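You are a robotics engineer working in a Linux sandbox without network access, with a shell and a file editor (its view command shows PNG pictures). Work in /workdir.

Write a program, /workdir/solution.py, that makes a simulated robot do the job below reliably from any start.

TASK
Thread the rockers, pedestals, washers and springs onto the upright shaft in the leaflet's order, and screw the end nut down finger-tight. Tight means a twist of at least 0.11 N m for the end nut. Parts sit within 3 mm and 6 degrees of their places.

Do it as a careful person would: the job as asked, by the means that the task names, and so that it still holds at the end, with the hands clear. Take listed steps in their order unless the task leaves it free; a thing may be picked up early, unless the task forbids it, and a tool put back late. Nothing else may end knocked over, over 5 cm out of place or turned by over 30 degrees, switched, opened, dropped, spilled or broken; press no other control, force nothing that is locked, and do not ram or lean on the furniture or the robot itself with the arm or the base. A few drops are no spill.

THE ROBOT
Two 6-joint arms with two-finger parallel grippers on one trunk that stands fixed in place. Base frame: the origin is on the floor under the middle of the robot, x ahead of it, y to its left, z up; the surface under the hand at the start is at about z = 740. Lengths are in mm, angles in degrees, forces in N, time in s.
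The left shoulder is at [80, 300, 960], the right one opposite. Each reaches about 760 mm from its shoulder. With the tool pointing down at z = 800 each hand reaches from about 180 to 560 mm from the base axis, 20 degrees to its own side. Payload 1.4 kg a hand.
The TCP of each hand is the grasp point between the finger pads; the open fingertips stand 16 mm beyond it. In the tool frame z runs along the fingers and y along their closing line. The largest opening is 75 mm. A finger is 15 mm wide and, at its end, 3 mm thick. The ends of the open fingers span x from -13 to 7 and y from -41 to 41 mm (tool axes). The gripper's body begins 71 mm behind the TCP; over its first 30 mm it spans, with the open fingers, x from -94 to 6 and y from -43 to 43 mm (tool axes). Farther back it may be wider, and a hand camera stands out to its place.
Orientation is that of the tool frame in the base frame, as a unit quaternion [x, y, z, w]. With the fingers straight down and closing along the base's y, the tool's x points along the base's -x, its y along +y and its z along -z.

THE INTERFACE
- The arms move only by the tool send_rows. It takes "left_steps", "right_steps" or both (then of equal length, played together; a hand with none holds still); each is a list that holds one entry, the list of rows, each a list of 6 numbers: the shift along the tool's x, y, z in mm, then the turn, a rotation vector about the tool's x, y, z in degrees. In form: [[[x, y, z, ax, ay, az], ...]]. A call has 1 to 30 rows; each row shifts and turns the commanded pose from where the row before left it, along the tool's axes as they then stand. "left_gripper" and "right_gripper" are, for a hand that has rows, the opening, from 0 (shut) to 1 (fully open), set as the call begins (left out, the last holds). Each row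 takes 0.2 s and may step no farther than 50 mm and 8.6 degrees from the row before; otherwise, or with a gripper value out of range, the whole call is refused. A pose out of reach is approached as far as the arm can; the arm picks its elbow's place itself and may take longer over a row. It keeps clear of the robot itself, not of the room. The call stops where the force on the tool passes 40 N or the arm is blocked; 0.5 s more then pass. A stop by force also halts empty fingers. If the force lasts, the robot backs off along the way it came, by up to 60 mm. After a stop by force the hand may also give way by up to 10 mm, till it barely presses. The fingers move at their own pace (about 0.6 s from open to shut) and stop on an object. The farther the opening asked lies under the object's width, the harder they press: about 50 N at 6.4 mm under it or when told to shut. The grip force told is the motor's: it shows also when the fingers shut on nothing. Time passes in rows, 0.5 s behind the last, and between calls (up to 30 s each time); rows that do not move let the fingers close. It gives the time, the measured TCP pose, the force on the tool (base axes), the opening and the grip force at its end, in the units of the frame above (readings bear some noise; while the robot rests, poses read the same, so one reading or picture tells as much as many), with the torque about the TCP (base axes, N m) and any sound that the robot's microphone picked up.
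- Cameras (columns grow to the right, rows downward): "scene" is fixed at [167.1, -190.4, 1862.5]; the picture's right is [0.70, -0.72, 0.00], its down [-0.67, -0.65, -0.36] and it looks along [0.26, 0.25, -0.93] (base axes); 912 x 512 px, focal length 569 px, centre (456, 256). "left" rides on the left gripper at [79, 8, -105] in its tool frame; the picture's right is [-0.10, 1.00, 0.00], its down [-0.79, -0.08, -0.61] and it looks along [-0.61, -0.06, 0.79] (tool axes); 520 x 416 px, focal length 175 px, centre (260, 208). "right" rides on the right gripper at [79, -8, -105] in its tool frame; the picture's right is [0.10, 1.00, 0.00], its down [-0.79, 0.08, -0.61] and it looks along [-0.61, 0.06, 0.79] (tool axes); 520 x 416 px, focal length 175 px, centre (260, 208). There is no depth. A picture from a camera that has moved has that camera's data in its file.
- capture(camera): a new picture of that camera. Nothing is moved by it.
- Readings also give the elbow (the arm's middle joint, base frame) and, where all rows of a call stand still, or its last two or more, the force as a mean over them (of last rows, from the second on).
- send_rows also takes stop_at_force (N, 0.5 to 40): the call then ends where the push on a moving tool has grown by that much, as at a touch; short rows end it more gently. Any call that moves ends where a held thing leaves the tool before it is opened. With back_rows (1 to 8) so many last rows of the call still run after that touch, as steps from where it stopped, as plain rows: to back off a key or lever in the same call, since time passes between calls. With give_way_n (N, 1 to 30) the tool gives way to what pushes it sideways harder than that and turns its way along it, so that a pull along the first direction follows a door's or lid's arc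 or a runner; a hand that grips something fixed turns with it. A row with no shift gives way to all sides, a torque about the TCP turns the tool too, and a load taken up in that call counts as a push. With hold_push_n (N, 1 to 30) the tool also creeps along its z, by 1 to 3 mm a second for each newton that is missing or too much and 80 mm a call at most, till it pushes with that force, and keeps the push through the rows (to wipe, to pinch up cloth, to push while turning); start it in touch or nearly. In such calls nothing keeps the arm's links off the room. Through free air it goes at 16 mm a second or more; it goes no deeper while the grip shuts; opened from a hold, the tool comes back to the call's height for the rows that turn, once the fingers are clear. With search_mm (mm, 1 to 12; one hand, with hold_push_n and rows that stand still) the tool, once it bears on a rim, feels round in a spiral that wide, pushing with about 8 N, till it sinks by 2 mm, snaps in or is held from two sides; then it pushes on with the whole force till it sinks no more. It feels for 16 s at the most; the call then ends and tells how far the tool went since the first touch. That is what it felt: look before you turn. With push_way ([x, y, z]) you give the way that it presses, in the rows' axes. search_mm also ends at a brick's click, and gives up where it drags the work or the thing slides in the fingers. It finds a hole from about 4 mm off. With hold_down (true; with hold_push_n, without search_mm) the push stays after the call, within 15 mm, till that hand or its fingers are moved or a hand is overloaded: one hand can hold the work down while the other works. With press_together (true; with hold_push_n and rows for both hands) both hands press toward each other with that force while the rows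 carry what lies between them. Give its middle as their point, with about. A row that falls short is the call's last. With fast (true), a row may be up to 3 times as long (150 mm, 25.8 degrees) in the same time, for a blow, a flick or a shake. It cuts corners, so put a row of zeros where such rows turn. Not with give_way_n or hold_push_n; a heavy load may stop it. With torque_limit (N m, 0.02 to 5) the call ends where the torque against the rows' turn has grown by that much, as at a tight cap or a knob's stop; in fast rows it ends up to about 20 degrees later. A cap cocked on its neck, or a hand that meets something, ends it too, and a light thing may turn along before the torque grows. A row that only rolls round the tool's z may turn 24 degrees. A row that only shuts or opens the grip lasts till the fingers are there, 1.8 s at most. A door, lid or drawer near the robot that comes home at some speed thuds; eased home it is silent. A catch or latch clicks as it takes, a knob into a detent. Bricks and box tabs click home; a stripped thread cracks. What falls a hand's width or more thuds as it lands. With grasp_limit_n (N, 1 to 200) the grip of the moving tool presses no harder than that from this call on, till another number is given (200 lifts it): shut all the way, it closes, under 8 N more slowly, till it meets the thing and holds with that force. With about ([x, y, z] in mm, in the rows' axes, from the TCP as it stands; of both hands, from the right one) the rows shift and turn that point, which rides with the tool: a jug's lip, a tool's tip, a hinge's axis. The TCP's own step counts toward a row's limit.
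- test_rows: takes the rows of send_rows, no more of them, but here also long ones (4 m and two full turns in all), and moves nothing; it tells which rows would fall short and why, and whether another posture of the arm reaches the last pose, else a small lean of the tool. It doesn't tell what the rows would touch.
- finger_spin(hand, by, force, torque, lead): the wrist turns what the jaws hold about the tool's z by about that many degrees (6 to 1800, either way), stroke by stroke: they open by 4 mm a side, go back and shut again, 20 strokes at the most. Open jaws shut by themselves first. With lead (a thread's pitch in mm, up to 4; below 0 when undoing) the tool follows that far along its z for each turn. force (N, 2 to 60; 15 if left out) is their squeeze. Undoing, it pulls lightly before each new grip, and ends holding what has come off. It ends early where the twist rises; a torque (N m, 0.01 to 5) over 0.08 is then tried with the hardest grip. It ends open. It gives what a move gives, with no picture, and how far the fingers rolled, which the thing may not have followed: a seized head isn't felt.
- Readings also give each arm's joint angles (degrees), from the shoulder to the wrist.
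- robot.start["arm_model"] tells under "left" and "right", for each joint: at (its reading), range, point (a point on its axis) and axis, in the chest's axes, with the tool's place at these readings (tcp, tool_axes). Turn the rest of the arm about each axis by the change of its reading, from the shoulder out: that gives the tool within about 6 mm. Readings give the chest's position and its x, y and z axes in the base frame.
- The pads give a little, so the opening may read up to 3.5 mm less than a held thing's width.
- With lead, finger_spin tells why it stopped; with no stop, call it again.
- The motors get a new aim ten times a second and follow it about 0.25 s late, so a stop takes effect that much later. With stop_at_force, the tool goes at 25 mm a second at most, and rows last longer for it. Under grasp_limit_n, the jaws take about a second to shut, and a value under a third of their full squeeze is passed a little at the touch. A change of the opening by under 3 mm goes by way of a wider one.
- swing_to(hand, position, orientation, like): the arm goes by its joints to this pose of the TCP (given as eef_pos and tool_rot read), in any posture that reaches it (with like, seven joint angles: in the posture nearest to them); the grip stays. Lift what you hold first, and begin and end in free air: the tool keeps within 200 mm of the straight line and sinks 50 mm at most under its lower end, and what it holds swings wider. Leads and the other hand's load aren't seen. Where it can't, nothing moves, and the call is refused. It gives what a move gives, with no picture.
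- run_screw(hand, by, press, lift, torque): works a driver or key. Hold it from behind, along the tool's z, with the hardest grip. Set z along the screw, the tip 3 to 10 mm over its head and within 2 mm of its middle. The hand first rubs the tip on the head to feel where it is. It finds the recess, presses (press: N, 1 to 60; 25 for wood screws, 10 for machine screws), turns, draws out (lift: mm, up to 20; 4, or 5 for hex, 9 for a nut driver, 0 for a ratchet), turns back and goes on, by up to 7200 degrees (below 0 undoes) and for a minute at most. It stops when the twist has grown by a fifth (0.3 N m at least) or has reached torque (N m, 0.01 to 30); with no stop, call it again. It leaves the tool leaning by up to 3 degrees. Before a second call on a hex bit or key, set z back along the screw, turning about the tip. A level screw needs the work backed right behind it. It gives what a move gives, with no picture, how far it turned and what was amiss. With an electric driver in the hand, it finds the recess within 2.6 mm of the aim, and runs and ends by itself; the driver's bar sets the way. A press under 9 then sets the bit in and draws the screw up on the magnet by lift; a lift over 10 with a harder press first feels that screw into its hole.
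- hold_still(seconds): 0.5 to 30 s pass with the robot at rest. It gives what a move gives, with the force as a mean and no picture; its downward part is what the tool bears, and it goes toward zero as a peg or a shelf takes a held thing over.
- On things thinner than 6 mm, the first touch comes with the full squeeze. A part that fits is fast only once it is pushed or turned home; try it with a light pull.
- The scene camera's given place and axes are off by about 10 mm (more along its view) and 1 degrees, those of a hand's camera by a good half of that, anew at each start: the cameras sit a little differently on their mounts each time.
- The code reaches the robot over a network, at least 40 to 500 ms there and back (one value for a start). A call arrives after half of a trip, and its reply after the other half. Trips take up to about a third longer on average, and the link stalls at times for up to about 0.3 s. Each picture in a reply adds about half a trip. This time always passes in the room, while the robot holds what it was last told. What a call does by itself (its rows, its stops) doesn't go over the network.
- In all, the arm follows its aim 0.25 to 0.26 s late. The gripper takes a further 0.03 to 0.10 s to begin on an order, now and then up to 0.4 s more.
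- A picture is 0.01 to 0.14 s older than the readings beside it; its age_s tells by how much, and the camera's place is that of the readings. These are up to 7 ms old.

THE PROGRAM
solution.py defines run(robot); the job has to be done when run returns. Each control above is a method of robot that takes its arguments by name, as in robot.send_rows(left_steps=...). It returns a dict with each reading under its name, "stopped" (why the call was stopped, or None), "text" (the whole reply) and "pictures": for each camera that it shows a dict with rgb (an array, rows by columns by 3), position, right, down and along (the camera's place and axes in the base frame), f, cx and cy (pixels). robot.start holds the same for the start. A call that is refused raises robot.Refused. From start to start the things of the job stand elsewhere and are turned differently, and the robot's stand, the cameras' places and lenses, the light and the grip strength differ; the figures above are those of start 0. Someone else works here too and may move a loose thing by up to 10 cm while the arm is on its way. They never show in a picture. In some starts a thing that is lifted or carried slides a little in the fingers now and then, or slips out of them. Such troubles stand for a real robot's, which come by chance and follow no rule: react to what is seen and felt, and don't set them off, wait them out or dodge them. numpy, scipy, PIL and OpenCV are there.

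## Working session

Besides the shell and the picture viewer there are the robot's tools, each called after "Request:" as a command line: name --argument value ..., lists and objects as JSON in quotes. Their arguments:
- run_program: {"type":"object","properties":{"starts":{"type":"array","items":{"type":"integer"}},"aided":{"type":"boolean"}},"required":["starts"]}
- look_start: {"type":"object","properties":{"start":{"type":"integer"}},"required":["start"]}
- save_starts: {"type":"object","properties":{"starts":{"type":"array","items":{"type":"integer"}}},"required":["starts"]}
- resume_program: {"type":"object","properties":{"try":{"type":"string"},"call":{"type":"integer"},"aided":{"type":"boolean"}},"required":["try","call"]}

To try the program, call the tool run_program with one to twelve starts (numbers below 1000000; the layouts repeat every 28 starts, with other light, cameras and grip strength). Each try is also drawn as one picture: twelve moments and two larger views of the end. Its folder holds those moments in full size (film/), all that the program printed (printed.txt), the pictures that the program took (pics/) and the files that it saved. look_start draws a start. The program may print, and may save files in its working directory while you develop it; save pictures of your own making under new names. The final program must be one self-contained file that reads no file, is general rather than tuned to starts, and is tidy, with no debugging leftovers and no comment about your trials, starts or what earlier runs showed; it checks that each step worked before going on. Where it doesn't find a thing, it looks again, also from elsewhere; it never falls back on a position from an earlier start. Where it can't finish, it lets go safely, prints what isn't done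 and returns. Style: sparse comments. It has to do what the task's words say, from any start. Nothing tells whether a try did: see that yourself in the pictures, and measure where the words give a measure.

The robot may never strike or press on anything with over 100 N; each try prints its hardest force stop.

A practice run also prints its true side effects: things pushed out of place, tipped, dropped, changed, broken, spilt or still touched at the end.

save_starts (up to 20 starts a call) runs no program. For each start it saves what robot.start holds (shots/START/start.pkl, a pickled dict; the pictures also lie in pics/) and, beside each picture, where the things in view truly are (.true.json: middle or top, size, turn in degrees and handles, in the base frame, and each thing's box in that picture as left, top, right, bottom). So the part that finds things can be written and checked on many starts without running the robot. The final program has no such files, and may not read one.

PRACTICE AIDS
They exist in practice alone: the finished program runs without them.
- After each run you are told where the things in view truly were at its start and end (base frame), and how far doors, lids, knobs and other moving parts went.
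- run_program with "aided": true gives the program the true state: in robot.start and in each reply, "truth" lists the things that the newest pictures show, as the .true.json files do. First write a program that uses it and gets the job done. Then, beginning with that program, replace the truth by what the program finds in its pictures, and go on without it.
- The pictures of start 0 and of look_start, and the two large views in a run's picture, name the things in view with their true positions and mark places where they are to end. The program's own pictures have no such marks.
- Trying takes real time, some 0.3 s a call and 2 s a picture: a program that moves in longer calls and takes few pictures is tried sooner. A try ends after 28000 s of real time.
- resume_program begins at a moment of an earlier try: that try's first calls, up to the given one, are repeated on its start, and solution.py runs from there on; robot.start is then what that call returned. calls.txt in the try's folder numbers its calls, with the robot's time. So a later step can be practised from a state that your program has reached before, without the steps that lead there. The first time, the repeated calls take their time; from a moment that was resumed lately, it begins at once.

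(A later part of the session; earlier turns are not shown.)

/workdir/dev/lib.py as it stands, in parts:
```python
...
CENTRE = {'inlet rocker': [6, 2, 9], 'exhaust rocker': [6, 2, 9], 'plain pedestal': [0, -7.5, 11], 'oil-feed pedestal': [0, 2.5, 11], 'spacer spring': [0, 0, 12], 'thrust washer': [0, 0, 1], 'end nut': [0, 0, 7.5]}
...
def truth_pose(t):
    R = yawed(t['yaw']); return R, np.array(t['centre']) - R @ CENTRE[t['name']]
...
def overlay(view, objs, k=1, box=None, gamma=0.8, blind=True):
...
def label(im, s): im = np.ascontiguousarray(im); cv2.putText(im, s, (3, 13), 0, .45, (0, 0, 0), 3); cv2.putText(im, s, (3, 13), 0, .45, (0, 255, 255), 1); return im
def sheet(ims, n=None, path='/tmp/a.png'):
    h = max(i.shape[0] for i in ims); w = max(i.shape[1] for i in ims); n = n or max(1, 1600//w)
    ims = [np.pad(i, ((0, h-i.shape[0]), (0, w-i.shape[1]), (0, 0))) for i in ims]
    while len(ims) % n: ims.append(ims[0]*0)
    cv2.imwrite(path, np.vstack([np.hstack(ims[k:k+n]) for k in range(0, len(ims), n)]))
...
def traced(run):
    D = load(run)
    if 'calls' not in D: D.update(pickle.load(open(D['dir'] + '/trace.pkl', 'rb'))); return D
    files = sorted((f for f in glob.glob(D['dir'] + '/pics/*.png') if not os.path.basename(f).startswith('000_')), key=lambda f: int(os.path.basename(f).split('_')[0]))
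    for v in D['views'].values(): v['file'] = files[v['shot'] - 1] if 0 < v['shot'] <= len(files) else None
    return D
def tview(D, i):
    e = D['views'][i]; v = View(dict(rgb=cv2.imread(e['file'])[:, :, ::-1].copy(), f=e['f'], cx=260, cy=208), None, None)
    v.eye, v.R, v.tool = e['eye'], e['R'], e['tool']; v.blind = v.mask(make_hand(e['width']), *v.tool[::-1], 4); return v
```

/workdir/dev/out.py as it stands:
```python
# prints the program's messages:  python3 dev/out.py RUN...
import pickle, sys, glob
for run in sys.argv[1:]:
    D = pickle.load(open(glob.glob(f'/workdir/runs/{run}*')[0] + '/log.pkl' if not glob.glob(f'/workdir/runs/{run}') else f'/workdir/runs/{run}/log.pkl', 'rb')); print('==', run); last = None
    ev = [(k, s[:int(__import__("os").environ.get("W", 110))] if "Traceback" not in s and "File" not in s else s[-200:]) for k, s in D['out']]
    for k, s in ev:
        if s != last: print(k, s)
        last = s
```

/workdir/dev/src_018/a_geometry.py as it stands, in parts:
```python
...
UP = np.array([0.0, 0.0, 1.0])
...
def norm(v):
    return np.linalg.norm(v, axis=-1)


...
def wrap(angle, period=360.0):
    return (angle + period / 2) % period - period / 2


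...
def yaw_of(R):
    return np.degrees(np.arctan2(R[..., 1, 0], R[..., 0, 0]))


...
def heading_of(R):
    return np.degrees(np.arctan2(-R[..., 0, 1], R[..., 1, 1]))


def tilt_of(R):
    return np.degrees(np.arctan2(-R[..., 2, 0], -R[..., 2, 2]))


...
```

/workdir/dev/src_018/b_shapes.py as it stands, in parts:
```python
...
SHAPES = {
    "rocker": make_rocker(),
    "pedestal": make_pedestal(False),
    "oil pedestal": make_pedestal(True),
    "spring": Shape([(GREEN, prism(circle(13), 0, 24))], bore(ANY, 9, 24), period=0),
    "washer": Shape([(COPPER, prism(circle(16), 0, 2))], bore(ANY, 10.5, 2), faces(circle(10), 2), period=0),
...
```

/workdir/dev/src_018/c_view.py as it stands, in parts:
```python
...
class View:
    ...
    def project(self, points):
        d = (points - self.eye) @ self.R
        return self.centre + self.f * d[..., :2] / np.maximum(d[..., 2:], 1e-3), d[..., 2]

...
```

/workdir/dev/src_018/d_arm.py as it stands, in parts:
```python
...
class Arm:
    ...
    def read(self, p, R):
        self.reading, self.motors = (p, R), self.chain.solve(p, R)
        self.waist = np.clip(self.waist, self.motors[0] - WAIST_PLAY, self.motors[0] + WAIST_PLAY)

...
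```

```bash
cd /workdir; for r in 7 27 17 3; do W=100 python3 dev/out.py 019_start$r | grep -v "^[0-9]*   \(feel\|low\|seen\|stroke\|nut s\|seat\|press\)" | cut -c1-90; done
```

```text
== 019_start7
49 missing []
49 direct inlet rocker [320.4 230.5 740. ] right 180 52.0 -4
80 inlet rocker s0.77 [-0.8 -0.3  0.9] 4.4
89 inlet rocker s0.77 [ 0.2 -0.2  0.9] -0.1
89 restage plain pedestal [571.6 -71.5 740. ] right 90 30.0 -0
103 direct plain pedestal [559.6 -80.6 740. ] right 90 52.0 -1
130 plain pedestal s0.80 [0.4 1.4 2.9] 2.2
130 direct exhaust rocker [476.6 196.2 740. ] left 0 40.0 -5
162 exhaust rocker s0.74 [0.5 0.1 0.3] -1.6
162 direct washer [ 446.3 -304.6  756. ] right 75 52.0 -8
195 washer s0.90 [-0.  -0.   1.2] 99.7
195 direct spring [382.3 145.6 740. ] left -105 52.0 -1
223 spring s0.85 [ 0.7 -0.4 -0.1] 109.8
223 direct washer [ 445.9 -252.1  756. ] right 75 52.0 -8
258 washer s0.94 [-0.4  0.1  1.6] 100.1
258 direct inlet rocker [350.5 -66.9 740. ] right 190 52.0 -3
291 inlet rocker s0.79 [-0.3  0.3  1.2] 2.9
300 inlet rocker s0.83 [0.1 0.3 1.3] 0.6
300 restage oil pedestal [ 500.5 -390.5  740. ] right 90 15.0 -1
315 direct oil pedestal [ 560.9 -360.8  740. ] right 90 52.0 -1
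345 oil pedestal s0.57 [0.  0.6 2.9] 4.8
354 oil pedestal s0.62 [ 0.5 -0.4  3.5] -14.9
363 oil pedestal s0.61 [ 0.4 -0.3  2.8] -16.5
376 oil pedestal s0.82 [0.7 0.6 3.6] 10.9
376 direct exhaust rocker [348.9 319.5 740. ] left 20 52.0 -5
407 exhaust rocker s0.74 [1.1 0.  1.4] 3.2
416 exhaust rocker s0.77 [ 0.6 -0.2  1.3] 6.1
425 exhaust rocker s0.75 [1.2 0.4 1.5] 3.1
434 exhaust rocker s0.69 [0.8 0.2 1.5] 1.2
434 direct washer [ 445.7 -200.1  756. ] right 75 52.0 -8
467 washer s0.93 [1.  0.  1.4] 100.0
467 direct spring [603.3 109.4 740. ] left -75 52.0 -1
498 spring s0.93 [ 0.1 -0.8  2.2] 79.8
498 direct washer [445.5 -96.3 756. ] right 60 52.0 -8
531 washer s0.95 [0.8 0.1 1.5] 115.0
531 restage inlet rocker [301.7 138.9 740. ] left 170 15.0 -2
545 direct inlet rocker [318.6 159.8 740. ] right 180 52.0 -1
559 trouble: the inlet rocker is not where it was
559 direct inlet rocker [342.5 105.5 740. ] left 0 52.0 -1
586 inlet rocker s0.65 [0.1 0.2 1.2] -1.1
586 drag plain pedestal [ 775.5 -182.5  740. ] right 0 56.0 23
593 trouble: the plain pedestal is not where it was
593 drag plain pedestal [ 771.  -182.9  740. ] right 0 56.0 24
604 restage plain pedestal [ 747.5 -184.1  740. ] right 16 52.0 -14
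621 direct plain pedestal [ 558.5 -320.4  740. ] right 90 48.0 -2
650 plain pedestal s0.70 [ 1.  -0.7  4. ] 3.8
659 plain pedestal s0.67 [ 1.  -1.2  4.2] -3.9
669 plain pedestal s0.54 [ 0.2 -0.3  3.3] -1.0
669 direct exhaust rocker [337.  451.8 740. ] left 20 40.0 -9
698 exhaust rocker s0.70 [0.9 0.3 0.6] -1.5
698 direct washer [ 445.4 -148.2  756. ] left 0 52.0 -8
722 washer s0.96 [ 0.3 -0.3  2. ] 4.7
722 direct nut [ 362.3 -267.4  740. ] right -60 52.0 -1
737   flange 0.1 z1019.6
== 019_start27
51 missing []
51 direct inlet rocker [505.7 318.3 740. ] left 0 52.0 -7
83 inlet rocker s0.59 [-0.6  0.3 -0.3] -2.7
83 direct plain pedestal [ 474.6 -110.7  740. ] right 90 52.0 -1
114 plain pedestal s0.79 [-0.3  0.9  1.2] -0.8
114 direct exhaust rocker [431.8 155.8 740. ] left 0 52.0 -4
137 exhaust rocker s0.71 [-0.   0.1 -0.1] -2.1
137 direct washer [ 545.8 -250.4  756. ] right -75 52.0 -8
167 washer s0.90 [-0.2  0.4  1.3] -150.0
167 direct spring [441.6 -32.4 740. ] left -60 52.0 -1
202 spring s0.85 [ 0.7 -0.8  0.4] 104.6
202 direct washer [ 545.4 -197.8  756. ] right -60 52.0 -8
238 washer s0.93 [0.6 0.2 1.5] -164.9
238 direct inlet rocker [443.6  56.4 740. ] left 0 52.0 -4
261 inlet rocker s0.64 [ 0.  -0.   0.1] 0.1
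261 restage oil pedestal [ 696.9 -154.3  740. ] right 270 48.0 -16
275 direct oil pedestal [ 439.3 -159.   740. ] left 90 52.0 -1
302 oil pedestal s0.65 [0.4 0.1 1.5] -0.5
302 restage exhaust rocker [352.7  19.1 740. ] left 180 0.0 -5
317 direct exhaust rocker [400.5  -0.3 740. ] right 170 52.0 -5
340 exhaust rocker s0.75 [1.  0.1 0.6] 0.5
340 direct washer [ 545.8 -302.4  756. ] right -60 52.0 -8
368 washer s0.98 [ 0.5 -0.5  1.6] -165.2
368 direct spring [ 725.9 -396.1  740. ] right 15 52.0 -2
401 spring s0.87 [1.4 0.4 2.4] 109.7
401 direct washer [ 546.1 -355.1  756. ] right -60 52.0 -8
428 washer s0.97 [0.4 0.1 2.1] -165.4
428 direct inlet rocker [567.9 149.2 740. ] left 20 52.0 -5
457 inlet rocker s0.58 [0.9 0.8 0.3] -0.3
457 drag plain pedestal [670.9 -33.8 740. ] right 45 50.0 16
469 restage plain pedestal [638.1 -82.  740. ] right 286 44.0 -20
489 direct plain pedestal [441.4 -79.6 740. ] left 90 52.0 -1
515 plain pedestal s0.66 [0.7 0.2 2. ] 0.0
515 restage exhaust rocker [433.6 420.  740. ] left 180 0.0 -10
528 direct exhaust rocker [441.3 239.3 740. ] right 160 52.0 -9
556 exhaust rocker s0.73 [ 0.6 -0.1  1.2] -2.8
556 direct washer [ 545.4 -145.6  756. ] right -30 56.0 -8
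579 washer s0.91 [0.8 0.1 2.1] -179.8
579 direct nut [ 546.  -485.4  740. ] right -60 52.0 -1
593   flange 7.4 z1027.3
== 019_start17
51 missing []
51 restage inlet rocker [370.2 185.8 740. ] left 180 0.0 -2
65 direct inlet rocker [359.7 200.5 740. ] left 10 52.0 -3
95 inlet rocker s0.74 [0.2 0.5 0.8] -4.8
105 inlet rocker s0.72 [0.3 0.3 0.7] -1.4
105 direct plain pedestal [ 593.1 -224.7  740. ] right 90 52.0 -2
137 plain pedestal s0.78 [-0.1  1.1  2. ] 0.4
137 direct exhaust rocker [398.8   7.6 740. ] left 0 52.0 -2
168 exhaust rocker s0.82 [-0.2  0.1  0.5] -0.4
168 direct washer [ 495.6 -202.2  756. ] right 90 52.0 -8
176 trouble: no room to put the washer down
199 washer s0.92 [-0.6  0.7  1.6] 50.1
199 direct spring [404.9 286.4 740. ] left -60 52.0 -1
229 spring s0.86 [ 0.4 -0.6  0.1] 75.1
229 direct washer [ 494.2 -255.6  756. ] right 75 52.0 -8
263 washer s0.97 [0.4 0.1 2.3] 65.2
263 restage inlet rocker [569.4 237.7 740. ] left 170 44.0 -4
277 direct inlet rocker [560.2 318.2 740. ] left 10 52.0 -3
307 inlet rocker s0.74 [-0.1  0.1  1.3] -6.2
318 inlet rocker s0.72 [-0.1  0.4  1.2] -0.6
318 drag oil pedestal [693.6   7.5 740. ] right 45 50.0 26
331 restage oil pedestal [640.   -9.1 740. ] right 180 48.0 -12
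347 direct oil pedestal [401.    2.1 740. ] left 90 52.0 -1
377 oil pedestal s0.73 [0.5 0.  1.7] -1.7
377 direct exhaust rocker [416.  358.8 740. ] left 0 44.0 -6
406 exhaust rocker s0.83 [0.2 0.2 0.8] -1.5
406 direct washer [ 495.3 -150.4  756. ] right 75 52.0 -8
437 washer s0.98 [ 0.6 -0.3  2.3] 64.7
437 restage spring [629.6 119.4 740. ] left -45 30.0 -16
438 trouble: no clear way for the left arm
438 restage spring [629.6 119.4 740. ] left -45 30.0 -16
438 trouble: no clear way for the left arm
438 restage spring [629.6 119.4 740. ] left -45 30.0 -16
438 trouble: no clear way for the left arm
438 restage spring [629.6 119.4 740. ] left -45 30.0 -16
438 trouble: no clear way for the left arm
438 restage spring [629.6 119.4 740. ] left -45 30.0 -16
438 trouble: no clear way for the left arm
438 restage spring [629.6 119.4 740. ] left -45 30.0 -16
438 trouble: no clear way for the left arm
438 restage spring [629.6 119.4 740. ] left -45 30.0 -16
438 trouble: no clear way for the left arm
438 restage spring [629.6 119.4 740. ] left -45 30.0 -16
438 trouble: no clear way for the left arm
438 restage spring [629.6 119.4 740. ] left -45 30.0 -16
438 trouble: no clear way for the left arm
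438 restage spring [629.6 119.4 740. ] left -45 30.0 -16
438 trouble: no clear way for the left arm
438 restage spring [629.6 119.4 740. ] left -45 30.0 -16
438 trouble: no clear way for the left arm
438 restage spring [629.6 119.4 740. ] left -45 30.0 -16
438 trouble: no clear way for the left arm
438 Stopped: the spring is not in its place. Not done: spring, washer, inlet rocker, plain
== 019_start3
51 missing []
51 direct inlet rocker [493.4 264.3 740. ] left 10 52.0 -4
89 inlet rocker s0.61 [-0.3  0.5  0.8] -6.2
98 inlet rocker s0.65 [0.1 0.2 0.4] -0.6
98 direct plain pedestal [ 484.1 -373.9  740. ] right 90 52.0 -2
127 plain pedestal s0.80 [-0.   0.2  1.1] -0.3
127 direct exhaust rocker [508.6 414.6 740. ] left 0 52.0 -4
157 exhaust rocker s0.75 [-0.2 -0.  -0.4] -2.0
157 direct washer [ 546.1 -303.3  756. ] right 75 56.0 -8
189 washer s0.96 [ 0.3 -0.5  0.9] 69.6
189 direct spring [486.2 129.4 740. ] left -105 52.0 -1
219 spring s0.83 [ 0.7 -0.6  2.5] 144.5
219 direct washer [ 545.8 -355.8  756. ] right 60 56.0 -8
252 washer s0.92 [-0.1 -0.   1.4] 85.0
252 direct inlet rocker [412.7   9.3 740. ] left 20 52.0 -4
285 inlet rocker s0.65 [0.7 0.3 1.5] 2.9
297 inlet rocker s0.56 [0.8 0.5 0.8] 12.5
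309 inlet rocker s0.63 [0.5 0.4 1.7] 3.9
321 inlet rocker s0.60 [0.6 0.4 1.2] 12.8
321 drag oil pedestal [ 728.4 -174.8  740. ] right -15 50.0 26
336 drag oil pedestal [ 703.8 -181.1  740. ] right -15 50.0 26
349 restage oil pedestal [ 652.3 -192.9  740. ] right 180 40.0 -11
362 direct oil pedestal [ 437.7 -201.2  740. ] left 90 52.0 -1
398 oil pedestal s0.69 [0.8 0.5 3.2] 1.3
398 direct exhaust rocker [621.1 136.1 740. ] left 0 52.0 -3
430 exhaust rocker s0.75 [1.5 0.  0.8] -4.7
443 exhaust rocker s0.41 [-0.3  0.2 -0.6] 30.4
454 exhaust rocker s0.35 [ 0.2 -0.2  1.4] 21.0
466 exhaust rocker s0.32 [-0.4  0.1  0.2] -37.1
466 direct washer [ 546.1 -250.6  756. ] right 75 52.0 -8
497 washer s0.88 [ 0.9 -0.6  2.3] 54.9
497 direct spring [ 627.2 -276.9  740. ] right 0 52.0 -3
530 spring s0.85 [0.6 0.7 0.7] 120.0
530 direct washer [ 545.2 -199.3  756. ] right 60 52.0 -8
556 washer s0.98 [ 1.  -0.7  2. ] 69.9
556 restage inlet rocker [401.1 158.8 740. ] left 180 0.0 -7
570 direct inlet rocker [397.9 159.3 740. ] left 20 52.0 -4
590 inlet rocker s0.62 [0.2 0.5 0.4] -2.0
590 restage plain pedestal [ 451.6 -106.1  740. ] left 180 30.0 -3
597   t=934.6 [] stopped in row 10 (left hand): the held thing left the tool; the commande
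597 trouble: the left arm stopped: stopped in row 10 (left hand): the held thing left the 
606 direct plain pedestal [ 449.9 -121.7  740. ] left 90 52.0 -1
634 plain pedestal s0.71 [1.  1.2 3.4] -0.5
634 drag exhaust rocker [714.2 150.4 740. ] left -30 50.0 29
645 restage exhaust rocker [650.6 166.  740. ] left 200 52.0 -15
651   t=1023.9 [] stopped in row 4 (left hand): the held thing left the tool; the commande
651 trouble: the left arm stopped: stopped in row 4 (left hand): the held thing left the t
659 restage exhaust rocker [638.2 167.8 740. ] left 190 44.0 -13
672 direct exhaust rocker [479.4 159.6 740. ] right 160 52.0 -11
680 trouble: the exhaust rocker has left the fingers
687 direct exhaust rocker [459.2 157.6 740. ] right 160 52.0 -11
718 exhaust rocker s0.79 [0.1 0.1 2.1] -4.1
728 exhaust rocker s0.73 [ 1.  -0.   1.7] 0.1
728 direct washer [ 545.3 -146.9  756. ] right 60 52.0 -8
751 washer s0.95 [ 0.4 -0.4  2.4] 70.1
751 trouble: the nut can't be reached
751 Stopped: the nut is not in its place. Not done: nut.
```

View /workdir/runs/019_start27/film.png

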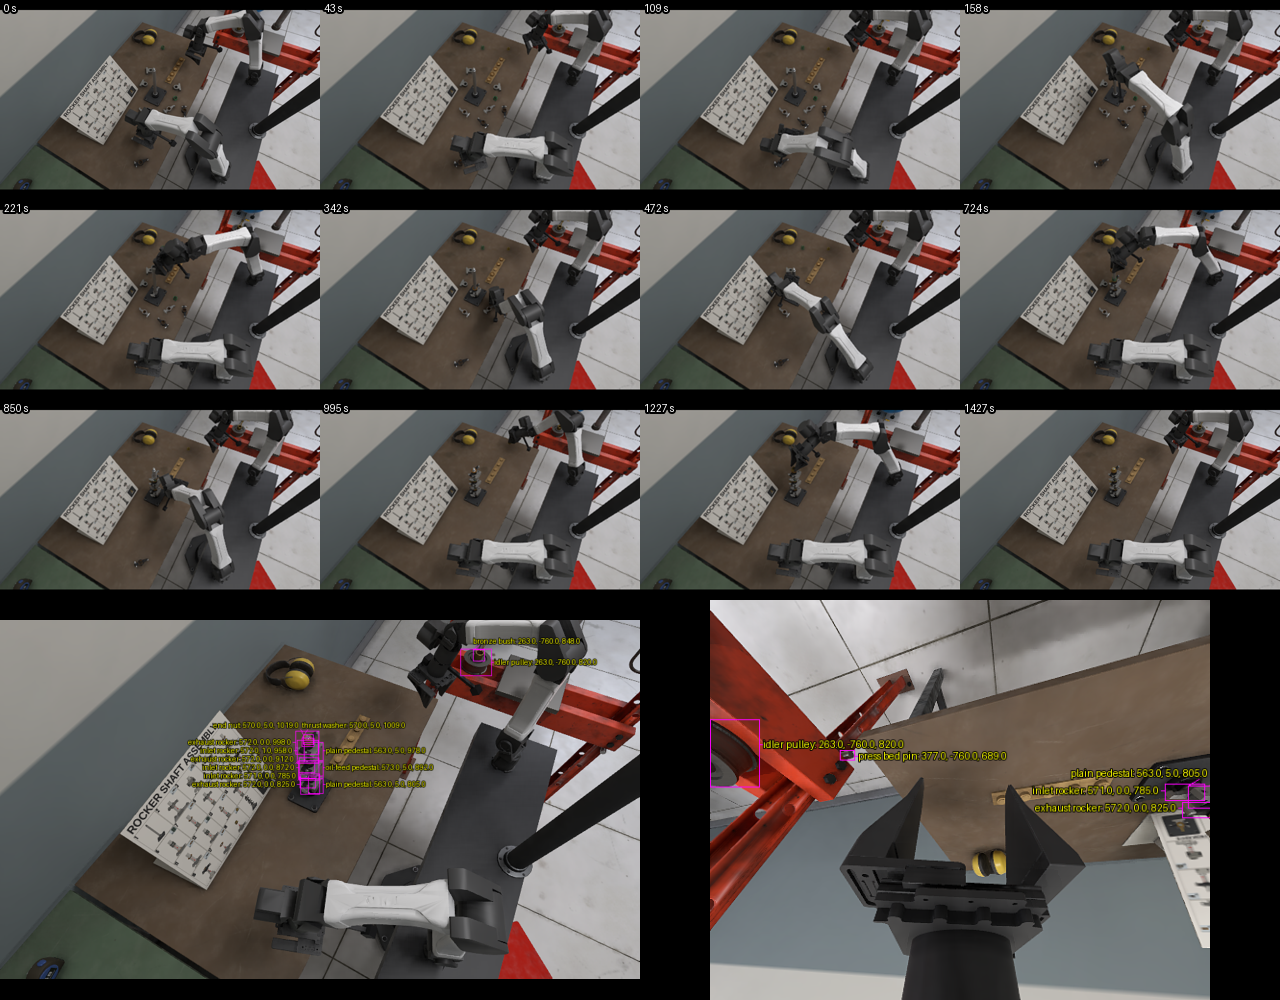

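```bash
cd /workdir; export OMP_NUM_THREADS=1; cat > dev/sq.py <<'EOF'
# python3 dev/sq.py RUN a b : calls with the true yaws of the parts on the shaft near the hand
exec(open('/workdir/dev/lib.py').read())
D = traced(sys.argv[1]); ax = D['fixture'][1]
for a, b in zip(sys.argv[2::2], sys.argv[3::2]):
  for i in range(int(a), int(b) + 1):
    n, kw, r = D['log'][i - 1]
    T = [(t['name'][:3], *truth_pose(t)) for t in r.get('truth') or [] if t['name'] in CENTRE and ('rocker' in t['name'] or 'ped' in t['name'])]
    T = sorted([t for t in T if norm((t[2] - ax)[:2]) < 6], key=lambda t: -t[2][2])[:2]
    ts = ' '.join('%s z%.1f y%.1f' % (n_, p[2], yaw_of(R)) for n_, R, p in T)
    if i in D['calls']:
        c = D['calls'][i]; h = c['arm']; p, R = c['pose']
        print(i, h[0], c['where'].split('>', 1)[-1][-20:], (p - ax * [1, 1, 0]), 'h%.1f t%.0f' % (heading_of(R), tilt_of(R)), 'lag', c['lag'], 'w', r[h + '_gripper_width'], '|', ts)
    else: print(i, n, '|', ts, [s[:50] for k, s in D['out'] if k == i][:1])
EOF
python3 dev/sq.py 019_start7 340 376; python3 dev/sq.py 019_start3 280 312 426 456
```

```text
340 r thread>slide_down>go [-30.5  -2.8 912.9] h1.5 t51 lag [2.8 2.4 2.7] w 53.3 | oil z891.0 y-89.0 inl z863.0 y-90.0
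341 r thread>slide_down>go [-30.3  -2.2 902.5] h1.5 t52 lag [ 2.4  2.  -0. ] w 53.3 | oil z881.0 y-89.0 inl z863.0 y-90.0
342 r hread>release>let_go [-30.6  -2.3 902.2] h1.6 t52 lag [0.4 0.1 0.3] w 53.3 | oil z881.0 y-89.0 inl z863.0 y-90.0
343 r >release>let_go>grip [-31.4  -3.1 901.8] h1.6 t51 lag [1.2 0.9 0.8] w 74.5 | oil z881.0 y-89.0 inl z863.0 y-90.0
344 r >release>withdraw>go [-91.1  -8.2 975.1] h1.9 t51 lag [0.4 2.5 6.7] w 74.5 | oil z881.0 y-89.0 inl z863.0 y-90.0
345 capture | oil z881.0 y-89.0 inl z863.0 y-90.0 ['oil pedestal s0.57 [0.  0.6 2.9] 4.8']
346 r square>go [-34.3  -3.5 923.4] h5.0 t52 lag [2.6 2.  0.4] w 74.5 | oil z881.0 y-89.0 inl z863.0 y-90.0
347 r square>lower>go [-32.1  -1.1 915.6] h4.9 t52 lag [ 0.6 -0.5 -4. ] w 74.5 | oil z881.0 y-89.0 inl z863.0 y-90.0
348 r square>lower>go [-31.3  -1.6 898.5] h5.0 t52 lag [ 0.8 -0.9 -4. ] w 74.5 | oil z881.0 y-89.0 inl z863.0 y-90.0
349 r square>close_on>grip [-31.4  -2.1 897.5] h4.9 t52 lag [ 1.  -0.6 -3. ] w 54.0 | oil z881.0 y-90.0 inl z863.0 y-90.0
350 r square>go [-30.7  -0.2 897.3] h0.5 t52 lag [ 1.1 -1.4 -2.2] w 54.0 | oil z881.0 y-95.0 inl z863.0 y-90.0
351 r quare>release>let_go [-30.7  -0.2 898. ] h0.5 t52 lag [-0.1  0.1 -0.7] w 54.0 | oil z881.0 y-95.0 inl z863.0 y-90.0
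352 r >release>let_go>grip [-30.7  -0.3 897.9] h0.5 t52 lag [ 0.   0.1 -0.6] w 75.1 | oil z881.0 y-95.0 inl z863.0 y-90.0
353 r >release>withdraw>go [-89.   -3.6 973. ] h0.6 t51 lag [-1.   2.   4.9] w 75.1 | oil z881.0 y-95.0 inl z863.0 y-90.0
354 capture | oil z881.0 y-95.0 inl z863.0 y-90.0 ['oil pedestal s0.62 [ 0.5 -0.4  3.5] -14.9']
355 r square>go [-31.9   7.  924.8] h-14.6 t52 lag [ 1.3  1.2 -1.1] w 75.1 | oil z881.0 y-95.0 inl z863.0 y-90.0
356 r square>lower>go [-30.7   8.5 916.1] h-14.5 t52 lag [ 0.  -0.3 -4.5] w 75.1 | oil z881.0 y-95.0 inl z863.0 y-90.0
357 r square>lower>go [-31.    7.6 897.6] h-14.6 t52 lag [ 0.9 -0.4 -3.4] w 75.1 | oil z881.0 y-95.0 inl z863.0 y-90.0
358 r square>close_on>grip [-31.5   6.2 896.4] h-14.7 t52 lag [ 1.4  1.  -2.1] w 53.8 | oil z881.0 y-103.0 inl z863.0 y-90.0
359 r square>go [-32.1  -1.7 896.6] h-0.6 t52 lag [-0.2  0.9 -3. ] w 53.8 | oil z881.0 y-89.0 inl z863.0 y-90.0
360 r quare>release>let_go [-32.2  -2.1 896.4] h-0.6 t52 lag [0.4 0.  0.2] w 53.8 | oil z881.0 y-89.0 inl z863.0 y-90.0
361 r >release>let_go>grip [-32.2  -2.  896.4] h-0.6 t52 lag [0.2 0.2 0.2] w 74.6 | oil z881.0 y-89.0 inl z863.0 y-90.0
362 r >release>withdraw>go [-91.6  -4.  971.1] h-0.5 t51 lag [0.1 1.8 5.2] w 74.6 | oil z881.0 y-89.0 inl z863.0 y-90.0
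363 capture | oil z881.0 y-89.0 inl z863.0 y-90.0 ['oil pedestal s0.61 [ 0.4 -0.3  2.8] -16.5']
364 r square>go [-32.2   8.2 925.7] h-16.1 t52 lag [ 1.7  1.  -2. ] w 74.6 | oil z881.0 y-89.0 inl z863.0 y-90.0
365 r square>lower>go [-31.4   9.3 916.9] h-16.1 t52 lag [ 1.1 -0.3 -5.3] w 74.6 | oil z881.0 y-89.0 inl z863.0 y-90.0
366 r square>lower>go [-29.8   8.  895.8] h-16.0 t52 lag [ 0.8  0.4 -2.4] w 74.6 | oil z881.0 y-89.0 inl z863.0 y-90.0
367 r square>settle>go [-29.9   8.4 896.3] h-16.4 t52 lag [ 1.   0.3 -1.1] w 74.6 | oil z881.0 y-89.0 inl z863.0 y-90.0
368 r square>settle>go [-29.2   8.4 895. ] h-16.4 t52 lag [0.5 0.4 1.5] w 74.6 | oil z881.0 y-89.0 inl z863.0 y-90.0
369 r square>settle>go [-29.5   7.2 894.7] h-16.5 t52 lag [0.6 1.3 4.3] w 74.6 | oil z881.0 y-89.0 inl z863.0 y-90.0
370 r square>close_on>grip [-31.5   4.  894.9] h-16.7 t52 lag [2.9 4.2 4.3] w 54.5 | oil z881.0 y-96.0 inl z863.0 y-90.0
371 r square>go [-32.2  -4.9 894.7] h-0.8 t52 lag [1.4 4.8 2.4] w 54.5 | oil z881.0 y-80.0 inl z863.0 y-90.0
372 r square>settle>go [-31.6  -5.8 894.6] h-0.4 t52 lag [0.7 5.7 2.5] w 54.5 | oil z881.0 y-80.0 inl z863.0 y-90.0
373 r quare>release>let_go [-31.4  -5.9 894. ] h-0.6 t52 lag [ 0.4 -0.5  0.5] w 54.5 | oil z881.0 y-80.0 inl z863.0 y-90.0
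374 r >release>let_go>grip [-31.4  -6.  893.7] h-0.6 t52 lag [ 0.4 -0.4  0.8] w 74.5 | oil z881.0 y-80.0 inl z863.0 y-90.0
375 r >release>withdraw>go [-89.7  -8.1 968.8] h-0.4 t51 lag [-1.1  1.9  4.9] w 74.5 | oil z881.0 y-80.0 inl z863.0 y-90.0
376 capture | oil z881.0 y-80.0 inl z863.0 y-90.0 ['oil pedestal s0.82 [0.7 0.6 3.6] 10.9']
280 l thread>slide_down>go [ -1.6   6.9 882.8] h-70.3 t61 lag [ 6.4 -1.2  9.9] w 28.9 | inl z868.0 y-87.0 exh z816.0 y-92.0
281 l thread>slide_down>go [ -1.1   6.6 877.8] h-70.5 t61 lag [ 6.1 -0.7  7.9] w 28.9 | inl z863.0 y-87.0 exh z816.0 y-92.0
282 l hread>release>let_go [ -1.1   6.7 878.8] h-70.3 t61 lag [ 1.2  2.  -1. ] w 28.9 | inl z863.0 y-87.0 exh z816.0 y-92.0
283 l >release>let_go>grip [ -1.3   6.2 877.5] h-70.5 t61 lag [1.  1.8 0.3] w 52.0 | inl z863.0 y-87.0 exh z816.0 y-92.0
284 l >release>withdraw>go [-23.8  58.7 952. ] h-70.6 t60 lag [1.9 3.1 5.5] w 52.0 | inl z863.0 y-87.0 exh z816.0 y-92.0
285 capture | inl z863.0 y-87.0 exh z816.0 y-92.0 ['inlet rocker s0.65 [0.7 0.3 1.5] 2.9']
286 l square>go [ -4.3   6.6 906.4] h-67.1 t60 lag [ 3.1  0.9 -1.5] w 52.0 | inl z863.0 y-87.0 exh z816.0 y-92.0
287 l square>lower>go [ -2.4   5.4 898.4] h-67.2 t61 lag [ 1.3  2.1 -5.6] w 52.0 | inl z863.0 y-87.0 exh z816.0 y-92.0
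288 l square>lower>go [ -2.3   4.5 878.7] h-67.4 t61 lag [ 0.9  2.4 -4.6] w 52.0 | inl z863.0 y-87.0 exh z816.0 y-92.0
289 l square>settle>go [ -3.3   5.1 875.9] h-67.3 t60 lag [ 1.8  2.6 -1.5] w 52.0 | inl z863.0 y-87.0 exh z816.0 y-92.0
290 l square>settle>go [ -1.7   4.9 879.2] h-67.3 t60 lag [ 1.4  3.8 -2.3] w 52.0 | inl z863.0 y-87.0 exh z816.0 y-92.0
291 l square>settle>go [ -1.5   5.5 876.9] h-67.1 t60 lag [ 1.2  4.4 -0.3] w 52.0 | inl z863.0 y-87.0 exh z816.0 y-92.0
292 l square>close_on>grip [ -1.3   5.6 876.8] h-67.1 t61 lag [ 1.1  4.3 -0.2] w 29.0 | inl z863.0 y-75.0 exh z816.0 y-92.0
293 l square>go [ -2.    4.7 876.4] h-69.5 t61 lag [ 2.3  4.5 -0.9] w 29.0 | inl z863.0 y-78.0 exh z816.0 y-92.0
294 l quare>release>let_go [ -1.3   4.6 876.8] h-69.4 t61 lag [ 0.2  1.6 -0.5] w 29.0 | inl z863.0 y-78.0 exh z816.0 y-92.0
295 l >release>let_go>grip [ -1.8   4.5 875.7] h-69.4 t61 lag [0.7 1.7 0.6] w 51.9 | inl z863.0 y-78.0 exh z816.0 y-92.0
296 l >release>withdraw>go [-26.7  56.6 948.1] h-69.4 t61 lag [3.2 3.  7.6] w 51.9 | inl z863.0 y-78.0 exh z816.0 y-92.0
297 capture | inl z863.0 y-78.0 exh z816.0 y-92.0 ['inlet rocker s0.56 [0.8 0.5 0.8] 12.5']
298 l square>go [ -4.8   7.6 905.9] h-57.7 t61 lag [ 2.8 -0.6 -1. ] w 51.9 | inl z863.0 y-78.0 exh z816.0 y-92.0
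299 l square>lower>go [ -2.2   6.4 898.4] h-57.8 t61 lag [ 0.3  0.6 -5.6] w 51.9 | inl z863.0 y-78.0 exh z816.0 y-92.0
300 l square>lower>go [ -3.4   4.  879.2] h-57.3 t61 lag [ 1.1  2.6 -5.1] w 51.9 | inl z863.0 y-78.0 exh z816.0 y-92.0
301 l square>settle>go [ -3.8   3.9 877.9] h-57.5 t61 lag [ 0.8  2.  -4.1] w 51.9 | inl z863.0 y-78.0 exh z816.0 y-92.0
302 l square>settle>go [ -4.6   4.9 876.1] h-57.8 t60 lag [ 2.6  2.7 -1.3] w 51.9 | inl z863.0 y-78.0 exh z816.0 y-92.0
303 l square>settle>go [ -3.3   5.1 878.2] h-57.7 t60 lag [ 3.   3.3 -1. ] w 51.9 | inl z863.0 y-78.0 exh z816.0 y-92.0
304 l square>close_on>grip [ -3.    5.5 878.7] h-57.5 t60 lag [ 2.8  3.2 -1.5] w 28.5 | inl z863.0 y-74.0 exh z816.0 y-92.0
305 l square>go [ -1.4   6.7 878.6] h-69.9 t60 lag [ 2.4  2.2 -0.7] w 28.5 | inl z863.0 y-86.0 exh z816.0 y-92.0
306 l quare>release>let_go [ -1.3   6.6 879.1] h-69.7 t60 lag [ 1.3  2.4 -0.6] w 28.5 | inl z863.0 y-86.0 exh z816.0 y-92.0
307 l >release>let_go>grip [ -1.3   6.4 878.7] h-69.8 t60 lag [ 1.3  2.6 -0.2] w 51.7 | inl z863.0 y-86.0 exh z816.0 y-92.0
308 l >release>withdraw>go [-24.8  58.1 953.6] h-69.8 t60 lag [2.2 3.6 5.1] w 51.7 | inl z863.0 y-86.0 exh z816.0 y-92.0
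309 capture | inl z863.0 y-86.0 exh z816.0 y-92.0 ['inlet rocker s0.63 [0.5 0.4 1.7] 3.9']
310 l square>go [ -4.1   5.1 906. ] h-66.2 t61 lag [ 2.7  2.3 -1.1] w 51.7 | inl z863.0 y-86.0 exh z816.0 y-92.0
311 l square>lower>go [ -2.8   4.8 896.6] h-66.1 t61 lag [ 1.3  2.6 -3.8] w 51.7 | inl z863.0 y-86.0 exh z816.0 y-92.0
312 l square>lower>go [ -2.7   4.4 880.8] h-66.2 t61 lag [ 1.9  4.3 -5.2] w 51.7 | inl z863.0 y-86.0 exh z816.0 y-92.0
426 l thread>slide_down>go [  2.9   7.1 924.5] h-91.1 t61 lag [7.4 4.2 5.3] w 29.7 | exh z904.0 y-92.0 oil z881.0 y-91.0
427 l hread>release>let_go [  2.4   7.3 923.5] h-91.0 t61 lag [1.4 1.3 1. ] w 29.7 | exh z903.0 y-92.0 oil z881.0 y-91.0
428 l >release>let_go>grip [  2.3   7.6 922.7] h-91.0 t60 lag [1.4 0.9 1.8] w 51.6 | exh z903.0 y-92.0 oil z881.0 y-91.0
429 l >release>withdraw>go [-11.   65.9 990.6] h-91.1 t60 lag [2.4 3.  6.4] w 51.6 | exh z903.0 y-92.0 oil z881.0 y-91.0
430 capture | exh z903.0 y-92.0 oil z881.0 y-91.0 ['exhaust rocker s0.75 [1.5 0.  0.8] -4.7']
431 l square>go [ -4.5   9.  944.7] h-94.8 t61 lag [ 1.3  0.4 -2.1] w 51.6 | exh z903.0 y-92.0 oil z881.0 y-91.0
432 l square>lower>go [ -2.    7.4 930.7] h-94.8 t61 lag [2.2 1.  1.3] w 51.6 | exh z903.0 y-92.0 oil z881.0 y-91.0
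433 l square>lower>go [  1.3   6.3 916.9] h-94.8 t60 lag [4.8 0.4 3.8] w 51.6 | exh z903.0 y-92.0 oil z881.0 y-91.0
434 l square>settle>go [ -1.4   6.8 911.8] h-94.8 t60 lag [ 7.7 -0.7 10.8] w 51.6 | exh z903.0 y-92.0 oil z881.0 y-91.0
435 l square>settle>go [  2.    6.1 921.6] h-94.8 t60 lag [ 7.4 -0.1  6.8] w 51.6 | exh z903.0 y-92.0 oil z881.0 y-91.0
436 l square>settle>go [  6.9   4.7 926.9] h-94.6 t61 lag [ 2.8  1.7 -0.9] w 51.6 | exh z903.0 y-92.0 oil z881.0 y-91.0
437 l square>close_on>grip [  8.5   4.2 932.8] h-94.7 t61 lag [ 0.9  1.7 -6.9] w 29.2 | exh z908.0 y-91.0 oil z881.0 y-91.0
438 l square>go [ -8.6   9.7 912.3] h-89.6 t58 lag [17.6 -4.4 29.4] w 29.2 | exh z911.0 y-86.0 oil z881.0 y-91.0
439 l square>settle>go [ -0.1   5.5 925. ] h-89.9 t61 lag [ 8.1 -2.6 16.1] w 29.2 | exh z904.0 y-87.0 oil z881.0 y-91.0
440 l quare>release>let_go [  1.    5.6 926.2] h-89.8 t61 lag [ 0.2  2.2 -1.3] w 29.2 | exh z903.0 y-87.0 oil z881.0 y-91.0
441 l >release>let_go>grip [  0.4   5.7 925.4] h-89.8 t61 lag [ 0.1  0.9 -0.5] w 52.3 | exh z903.0 y-87.0 oil z881.0 y-91.0
442 l >release>withdraw>go [  -2.5   61.4 1009.6] h-90.1 t60 lag [ 2.1  3.3 -4.3] w 52.3 | exh z903.0 y-87.0 oil z881.0 y-91.0
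443 capture | exh z903.0 y-87.0 oil z881.0 y-91.0 ['exhaust rocker s0.41 [-0.3  0.2 -0.6] 30.4']
444 l square>go [ -2.1   3.7 951.3] h-59.9 t61 lag [-0.8  3.  -6.6] w 52.3 | exh z903.0 y-87.0 oil z881.0 y-91.0
445 l square>lower>go [ -4.2   4.2 936.4] h-59.8 t61 lag [ 1.3  2.5 -3.6] w 52.3 | exh z903.0 y-87.0 oil z881.0 y-91.0
446 l square>lower>go [ -4.5   3.8 920.5] h-59.8 t61 lag [ 0.9  2.2 -4.7] w 52.3 | exh z903.0 y-87.0 oil z881.0 y-91.0
447 l square>settle>go [ -4.5   3.9 918. ] h-59.9 t60 lag [ 1.4  3.2 -3.5] w 52.3 | exh z903.0 y-87.0 oil z881.0 y-91.0
448 l square>settle>go [ -3.7   5.1 917.9] h-59.9 t60 lag [ 1.3  3.3 -2.6] w 52.3 | exh z903.0 y-87.0 oil z881.0 y-91.0
449 l square>close_on>grip [ -2.4   6.4 918.6] h-59.6 t60 lag [-0.   2.  -3.3] w 28.4 | exh z903.0 y-77.0 oil z881.0 y-91.0
450 l square>go [  0.7   7.1 918.1] h-90.0 t61 lag [ 0.3  2.3 -2.2] w 28.4 | exh z903.0 y-107.0 oil z881.0 y-91.0
451 l quare>release>let_go [  1.    6.9 918.4] h-89.9 t61 lag [ 1.   2.5 -0.3] w 28.4 | exh z903.0 y-107.0 oil z881.0 y-91.0
452 l >release>let_go>grip [  0.5   6.8 917.1] h-89.9 t61 lag [1.3 2.3 1. ] w 51.9 | exh z903.0 y-107.0 oil z881.0 y-91.0
453 l >release>withdraw>go [ -1.7  61.6 997.3] h-90.1 t61 lag [ 0.4  4.4 -1.1] w 51.9 | exh z903.0 y-107.0 oil z881.0 y-91.0
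454 capture | exh z903.0 y-107.0 oil z881.0 y-91.0 ['exhaust rocker s0.35 [ 0.2 -0.2  1.4] 21.0']
455 l square>go [ -3.7   4.8 951.7] h-69.5 t61 lag [ 2.3  2.4 -6.9] w 51.9 | exh z903.0 y-107.0 oil z881.0 y-91.0
456 l square>lower>go [ -3.9   4.7 935.8] h-69.5 t60 lag [ 2.   1.6 -2.9] w 51.9 | exh z903.0 y-107.0 oil z881.0 y-91.0
```

```bash
cd /workdir; export OMP_NUM_THREADS=1; cat dev/pic.py; cat > /tmp/t2.py <<'EOF'
exec(open('/workdir/dev/lib.py').read())
ims = []
for run, calls in (('019_start7', (345, 363, 650)), ('019_start3', (430, 443, 285))):
    D = traced(run)
    for c in calls:
        v = tview(D, c); T = [t for t in D['tracks'] if t['call'] == c and t['where'] == '<genexpr>']
        b = max(T, key=lambda t: t['support']); u = v.project(b['t'] + 9 * UP)[0].astype(int)
        ims.append(label(overlay(v, [(SHAPES[b['name']], b['R'], b['t'])], 3.2, (u[0] - 70, u[1] - 55, u[0] + 70, u[1] + 55), 0.6), '%s %d' % (run[4:], c)))
        print(c, [(round(yaw_of(t['R']) + 90), round(t['support'], 2)) for t in T], 'eye', v.eye - b['t'])
sheet(ims, 3)
EOF
rm -f /tmp/a.png; python3 /tmp/t2.py
```

```text
# python3 dev/pic.py zoom x0,y0,x1,y1 RUN:call[,call] ...
exec(open('/workdir/dev/lib.py').read())
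ims = []; k = float(sys.argv[1]); bx = eval(sys.argv[2])
for spec in sys.argv[3:]:
    run, idx = spec.split(':'); D = traced(run)
    for i in ([i for i, v in D['views'].items() if idx in v['where']] if not idx[0].isdigit() else map(int, idx.split(','))):
        v = tview(D, i); T = [t for t in D['tracks'] if t['call'] == i]
        ims.append(label(overlay(v, [(SHAPES[t['name']], t['R'], t['t']) for t in T] if not os.environ.get('RAW') else [], k, bx, blind=not os.environ.get('RAW')), '%s %d %s' % (run[-3:], i, ' '.join('%.2f' % t['support'] for t in T))))
sheet(ims)
345 [(-33, np.float32(0.45)), (-23, np.float32(0.45)), (-15, np.float32(0.45)), (-6, np.float32(0.48)), (1, np.float32(0.55)), (5, np.float32(0.57)), (10, np.float32(0.55)), (21, np.float32(0.45)), (33, np.float32(0.37))] eye [-224.   -15.7   89.6]
363 [(-33, np.float32(0.38)), (-21, np.float32(0.56)), (-16, np.float32(0.61)), (-8, np.float32(0.54)), (1, np.float32(0.55)), (3, np.float32(0.55)), (15, np.float32(0.58)), (20, np.float32(0.48)), (31, np.float32(0.38))] eye [-225.1   -5.2   84.3]
650 [(-32, np.float32(0.34)), (-23, np.float32(0.41)), (-18, np.float32(0.35)), (-8, np.float32(0.38)), (3, np.float32(0.37)), (4, np.float32(0.7)), (16, np.float32(0.38)), (24, np.float32(0.36)), (31, np.float32(0.36))] eye [-225.1  -14.7  101. ]
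430 [(-32, np.float32(0.44)), (-24, np.float32(0.43)), (-14, np.float32(0.49)), (-5, np.float32(0.75)), (-3, np.float32(0.74)), (8, np.float32(0.56)), (18, np.float32(0.55)), (20, np.float32(0.55)), (31, np.float32(0.48))] eye [  1.7 210.1  66.9]
443 [(-30, np.float32(0.4)), (-27, np.float32(0.35)), (-17, np.float32(0.33)), (-8, np.float32(0.32)), (-1, np.float32(0.28)), (8, np.float32(0.34)), (17, np.float32(0.32)), (29, np.float32(0.4)), (30, np.float32(0.41))] eye [ 11.9 205.2  85.3]
285 [(-33, np.float32(0.41)), (-23, np.float32(0.46)), (-12, np.float32(0.47)), (-6, np.float32(0.47)), (2, np.float32(0.61)), (3, np.float32(0.65)), (16, np.float32(0.47)), (25, np.float32(0.47)), (35, np.float32(0.47))] eye [-61.4 198.7  67. ]
```

View /tmp/a.png

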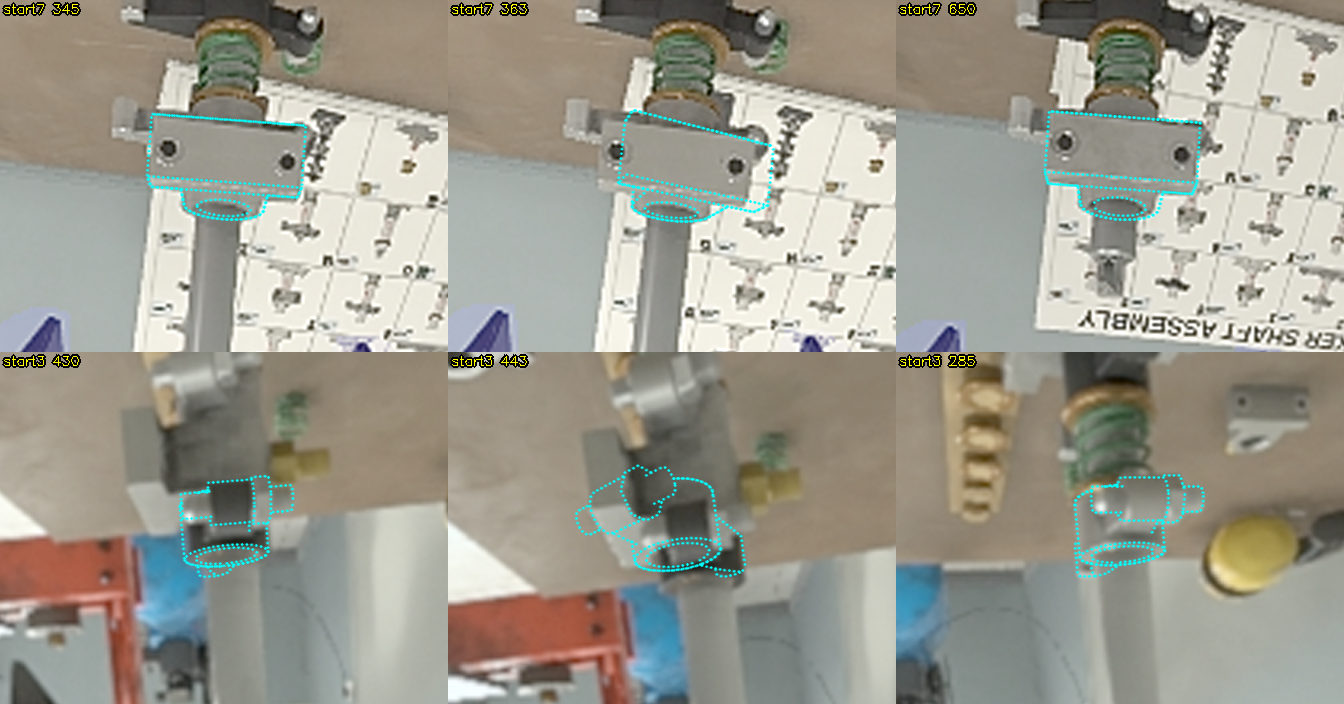

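```bash
cd /workdir; export OMP_NUM_THREADS=1; cat > /tmp/t2.py <<'EOF'
exec(open('/workdir/dev/lib.py').read())
D = traced('019_start3')
for i in list(range(420, 444)):
    if i in D['calls']:
        c = D['calls'][i]; r = D['log'][i-1][2]; print(i, c['where'][-18:], c['q'], 'raw', r['left_joint angles'][3], 'bias', c['bias'][:3], 'reach' in r['text'], r['clock'])
print('in-hand yaw errors / inspect errors')
for run in ('7', '27', '17', '3'):
    D = traced('019_start' + run); out = []
    for i, v in D['views'].items():
        if v['where'].endswith('aim>look') or v['where'].endswith('aim'):
            c = D['calls'].get(i + 1)
            if not c or not c['load'] or 'rocker' not in c['load'][0] and 'ped' not in c['load'][0]: continue
            T = [truth_pose(t) for t in D['log'][i][2].get('truth') or [] if t['name'] in CENTRE]
            T = [t for t in T if norm(t[1] - c['load'][2]) < 12]
            if T: out.append('%s%+.0f' % (c['load'][0][0], wrap(yaw_of(c['load'][1]) - yaw_of(T[0][0]))))
    print(run, ' '.join(out))
EOF
python3 /tmp/t2.py; cat dev/yaws.py | head -30
```

```text
420 _shoulder>press>go [ 24.4  38.   61.   33.9  65.5 -20.5] raw 60.8 bias [8.  3.4 0. ] False 678.5
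421 lide_down>pivot>go [ 24.3  37.5  66.3  28.9  65.3 -20.5] raw 66.2 bias [8.  3.4 0. ] False 679.5
422 de_down>pivot>grip [ 24.2  37.6  66.1  29.1  64.9 -20.4] raw 66.1 bias [8.  3.4 0. ] False 680.4
423 lide_down>pivot>go [ 23.2  32.7  79.6  12.8  61.9 -17.7] raw 79.4 bias [8.  3.4 0. ] False 682.5
424 wn>pivot>settle>go [ 23.2  32.1  80.9  11.1  62.1 -17.5] raw 80.9 bias [8.  3.4 0. ] False 683.3
425 read>slide_down>go [ 17.9  57.1  44.5  49.7  34.  -57.4] raw 44.0 bias [8.  3.4 0. ] False 686.5
426 read>slide_down>go [ 17.9  59.1  41.7  51.8  33.6 -58.6] raw 42.0 bias [8.  3.4 7.4] False 687.6
427 ead>release>let_go [ 17.9  58.8  42.4  51.3  33.6 -58.3] raw 42.4 bias [0. 0. 0.] False 688.7
428 elease>let_go>grip [ 17.9  59.1  41.8  51.9  33.7 -58.4] raw 42.4 bias [0. 0. 0.] False 690.1
429 elease>withdraw>go [ 12.1  58.8  25.4  78.   31.7 -68.7] raw 26.4 bias [0. 0. 0.] False 692.1
431 fit>square>go [ 17.7  65.1  24.7  68.   32.1 -65. ] raw 24.6 bias [0. 0. 0.] False 694.8
432 it>square>lower>go [ 17.8  67.2  23.6  67.5  32.  -64.9] raw 23.9 bias [0. 0. 0.] False 695.8
433 it>square>lower>go [ 17.8  70.1  20.9  67.8  32.  -64.9] raw 20.9 bias [ 3.4 -0.8  1.9] False 697.0
434 t>square>settle>go [ 17.8  71.9  18.2  69.9  31.8 -64.7] raw 16.8 bias [ 4.1 -0.7  3.6] False 697.9
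435 t>square>settle>go [ 17.8  73.2  13.7  71.6  32.  -64.8] raw 13.3 bias [ 7.1 -1.   9.6] False 699.0
436 t>square>settle>go [ 17.8  70.5  18.3  67.7  32.1 -64.6] raw 15.9 bias [ 7.2 -0.7  7.3] False 699.8
437 uare>close_on>grip [ 17.8  70.5  17.2  67.9  32.1 -64.8] raw 17.0 bias [ 7.2 -0.7  7.3] False 701.3
438 fit>square>go [ 18.3  57.4  46.3  50.9  35.3 -56.3] raw 46.4 bias [ 7.2 -0.7  7.3] False 702.7
439 t>square>settle>go [ 18.3  53.6  52.4  42.4  34.7 -56.4] raw 52.8 bias [ 7.2 -0.7  7.3] False 703.5
440 are>release>let_go [ 18.4  53.5  52.3  42.4  35.1 -56.4] raw 52.4 bias [0. 0. 0.] False 704.9
441 elease>let_go>grip [ 18.4  53.4  52.7  42.2  35.1 -56.4] raw 52.5 bias [0. 0. 0.] False 706.7
442 elease>withdraw>go [ 12.6  55.9  27.2  72.9  32.7 -66.4] raw 27.4 bias [0. 0. 0.] False 709.0
in-hand yaw errors / inspect errors
7 i-3 p-1 e+1 i-6 o-2 e-1 i+0 p-1 e-0
27 i+0 p+0 e+0 i+0 o+1 e+0 i+0 p+1 e+0
17 i+0 p-1 e+0 i+1 o-0 e-0
3 i+0 p-0 e+1 i+1 o-0 e+1 i+1 p-1 e+1
# true yaw changes of parts that sit on the stack:  python3 dev/yaws.py RUN...
exec(open('/workdir/dev/lib.py').read())
for run in sys.argv[1:]:
    D = traced(run); S = D['fixture'][1]; last = {}; print('==', run); tops = np.cumsum([776] + [SHAPES[TNAME.get(k, k if k in SHAPES else 'pedestal')].height for k in ORDER])
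    for i, (n, kw, r) in enumerate(D['log'], 1):
        c = D['calls'].get(i)
        for x in r.get('truth') or []:
            if x['name'] in TNAME and SHAPES[TNAME[x['name']]].period == 360:
                R, t = truth_pose(x); k = int(np.abs(tops - t[2]).argmin())
                if norm((t - S)[:2]) < 6 and abs(tops[k] - t[2]) < 2.5 and k < 17 and KIND[x["name"]] == ORDER[k]:
                    if k in last and abs(last[k] - x['yaw']) >= 2: print(i, k, x['name'][:8], last[k], '->', x['yaw'], c and c['where'].split('>', 1)[-1][-30:], c and c['load'] and c['load'][0])
                    if k not in last or abs(last[k] - x['yaw']) >= 2: last[k] = x['yaw']
    print(last)
```

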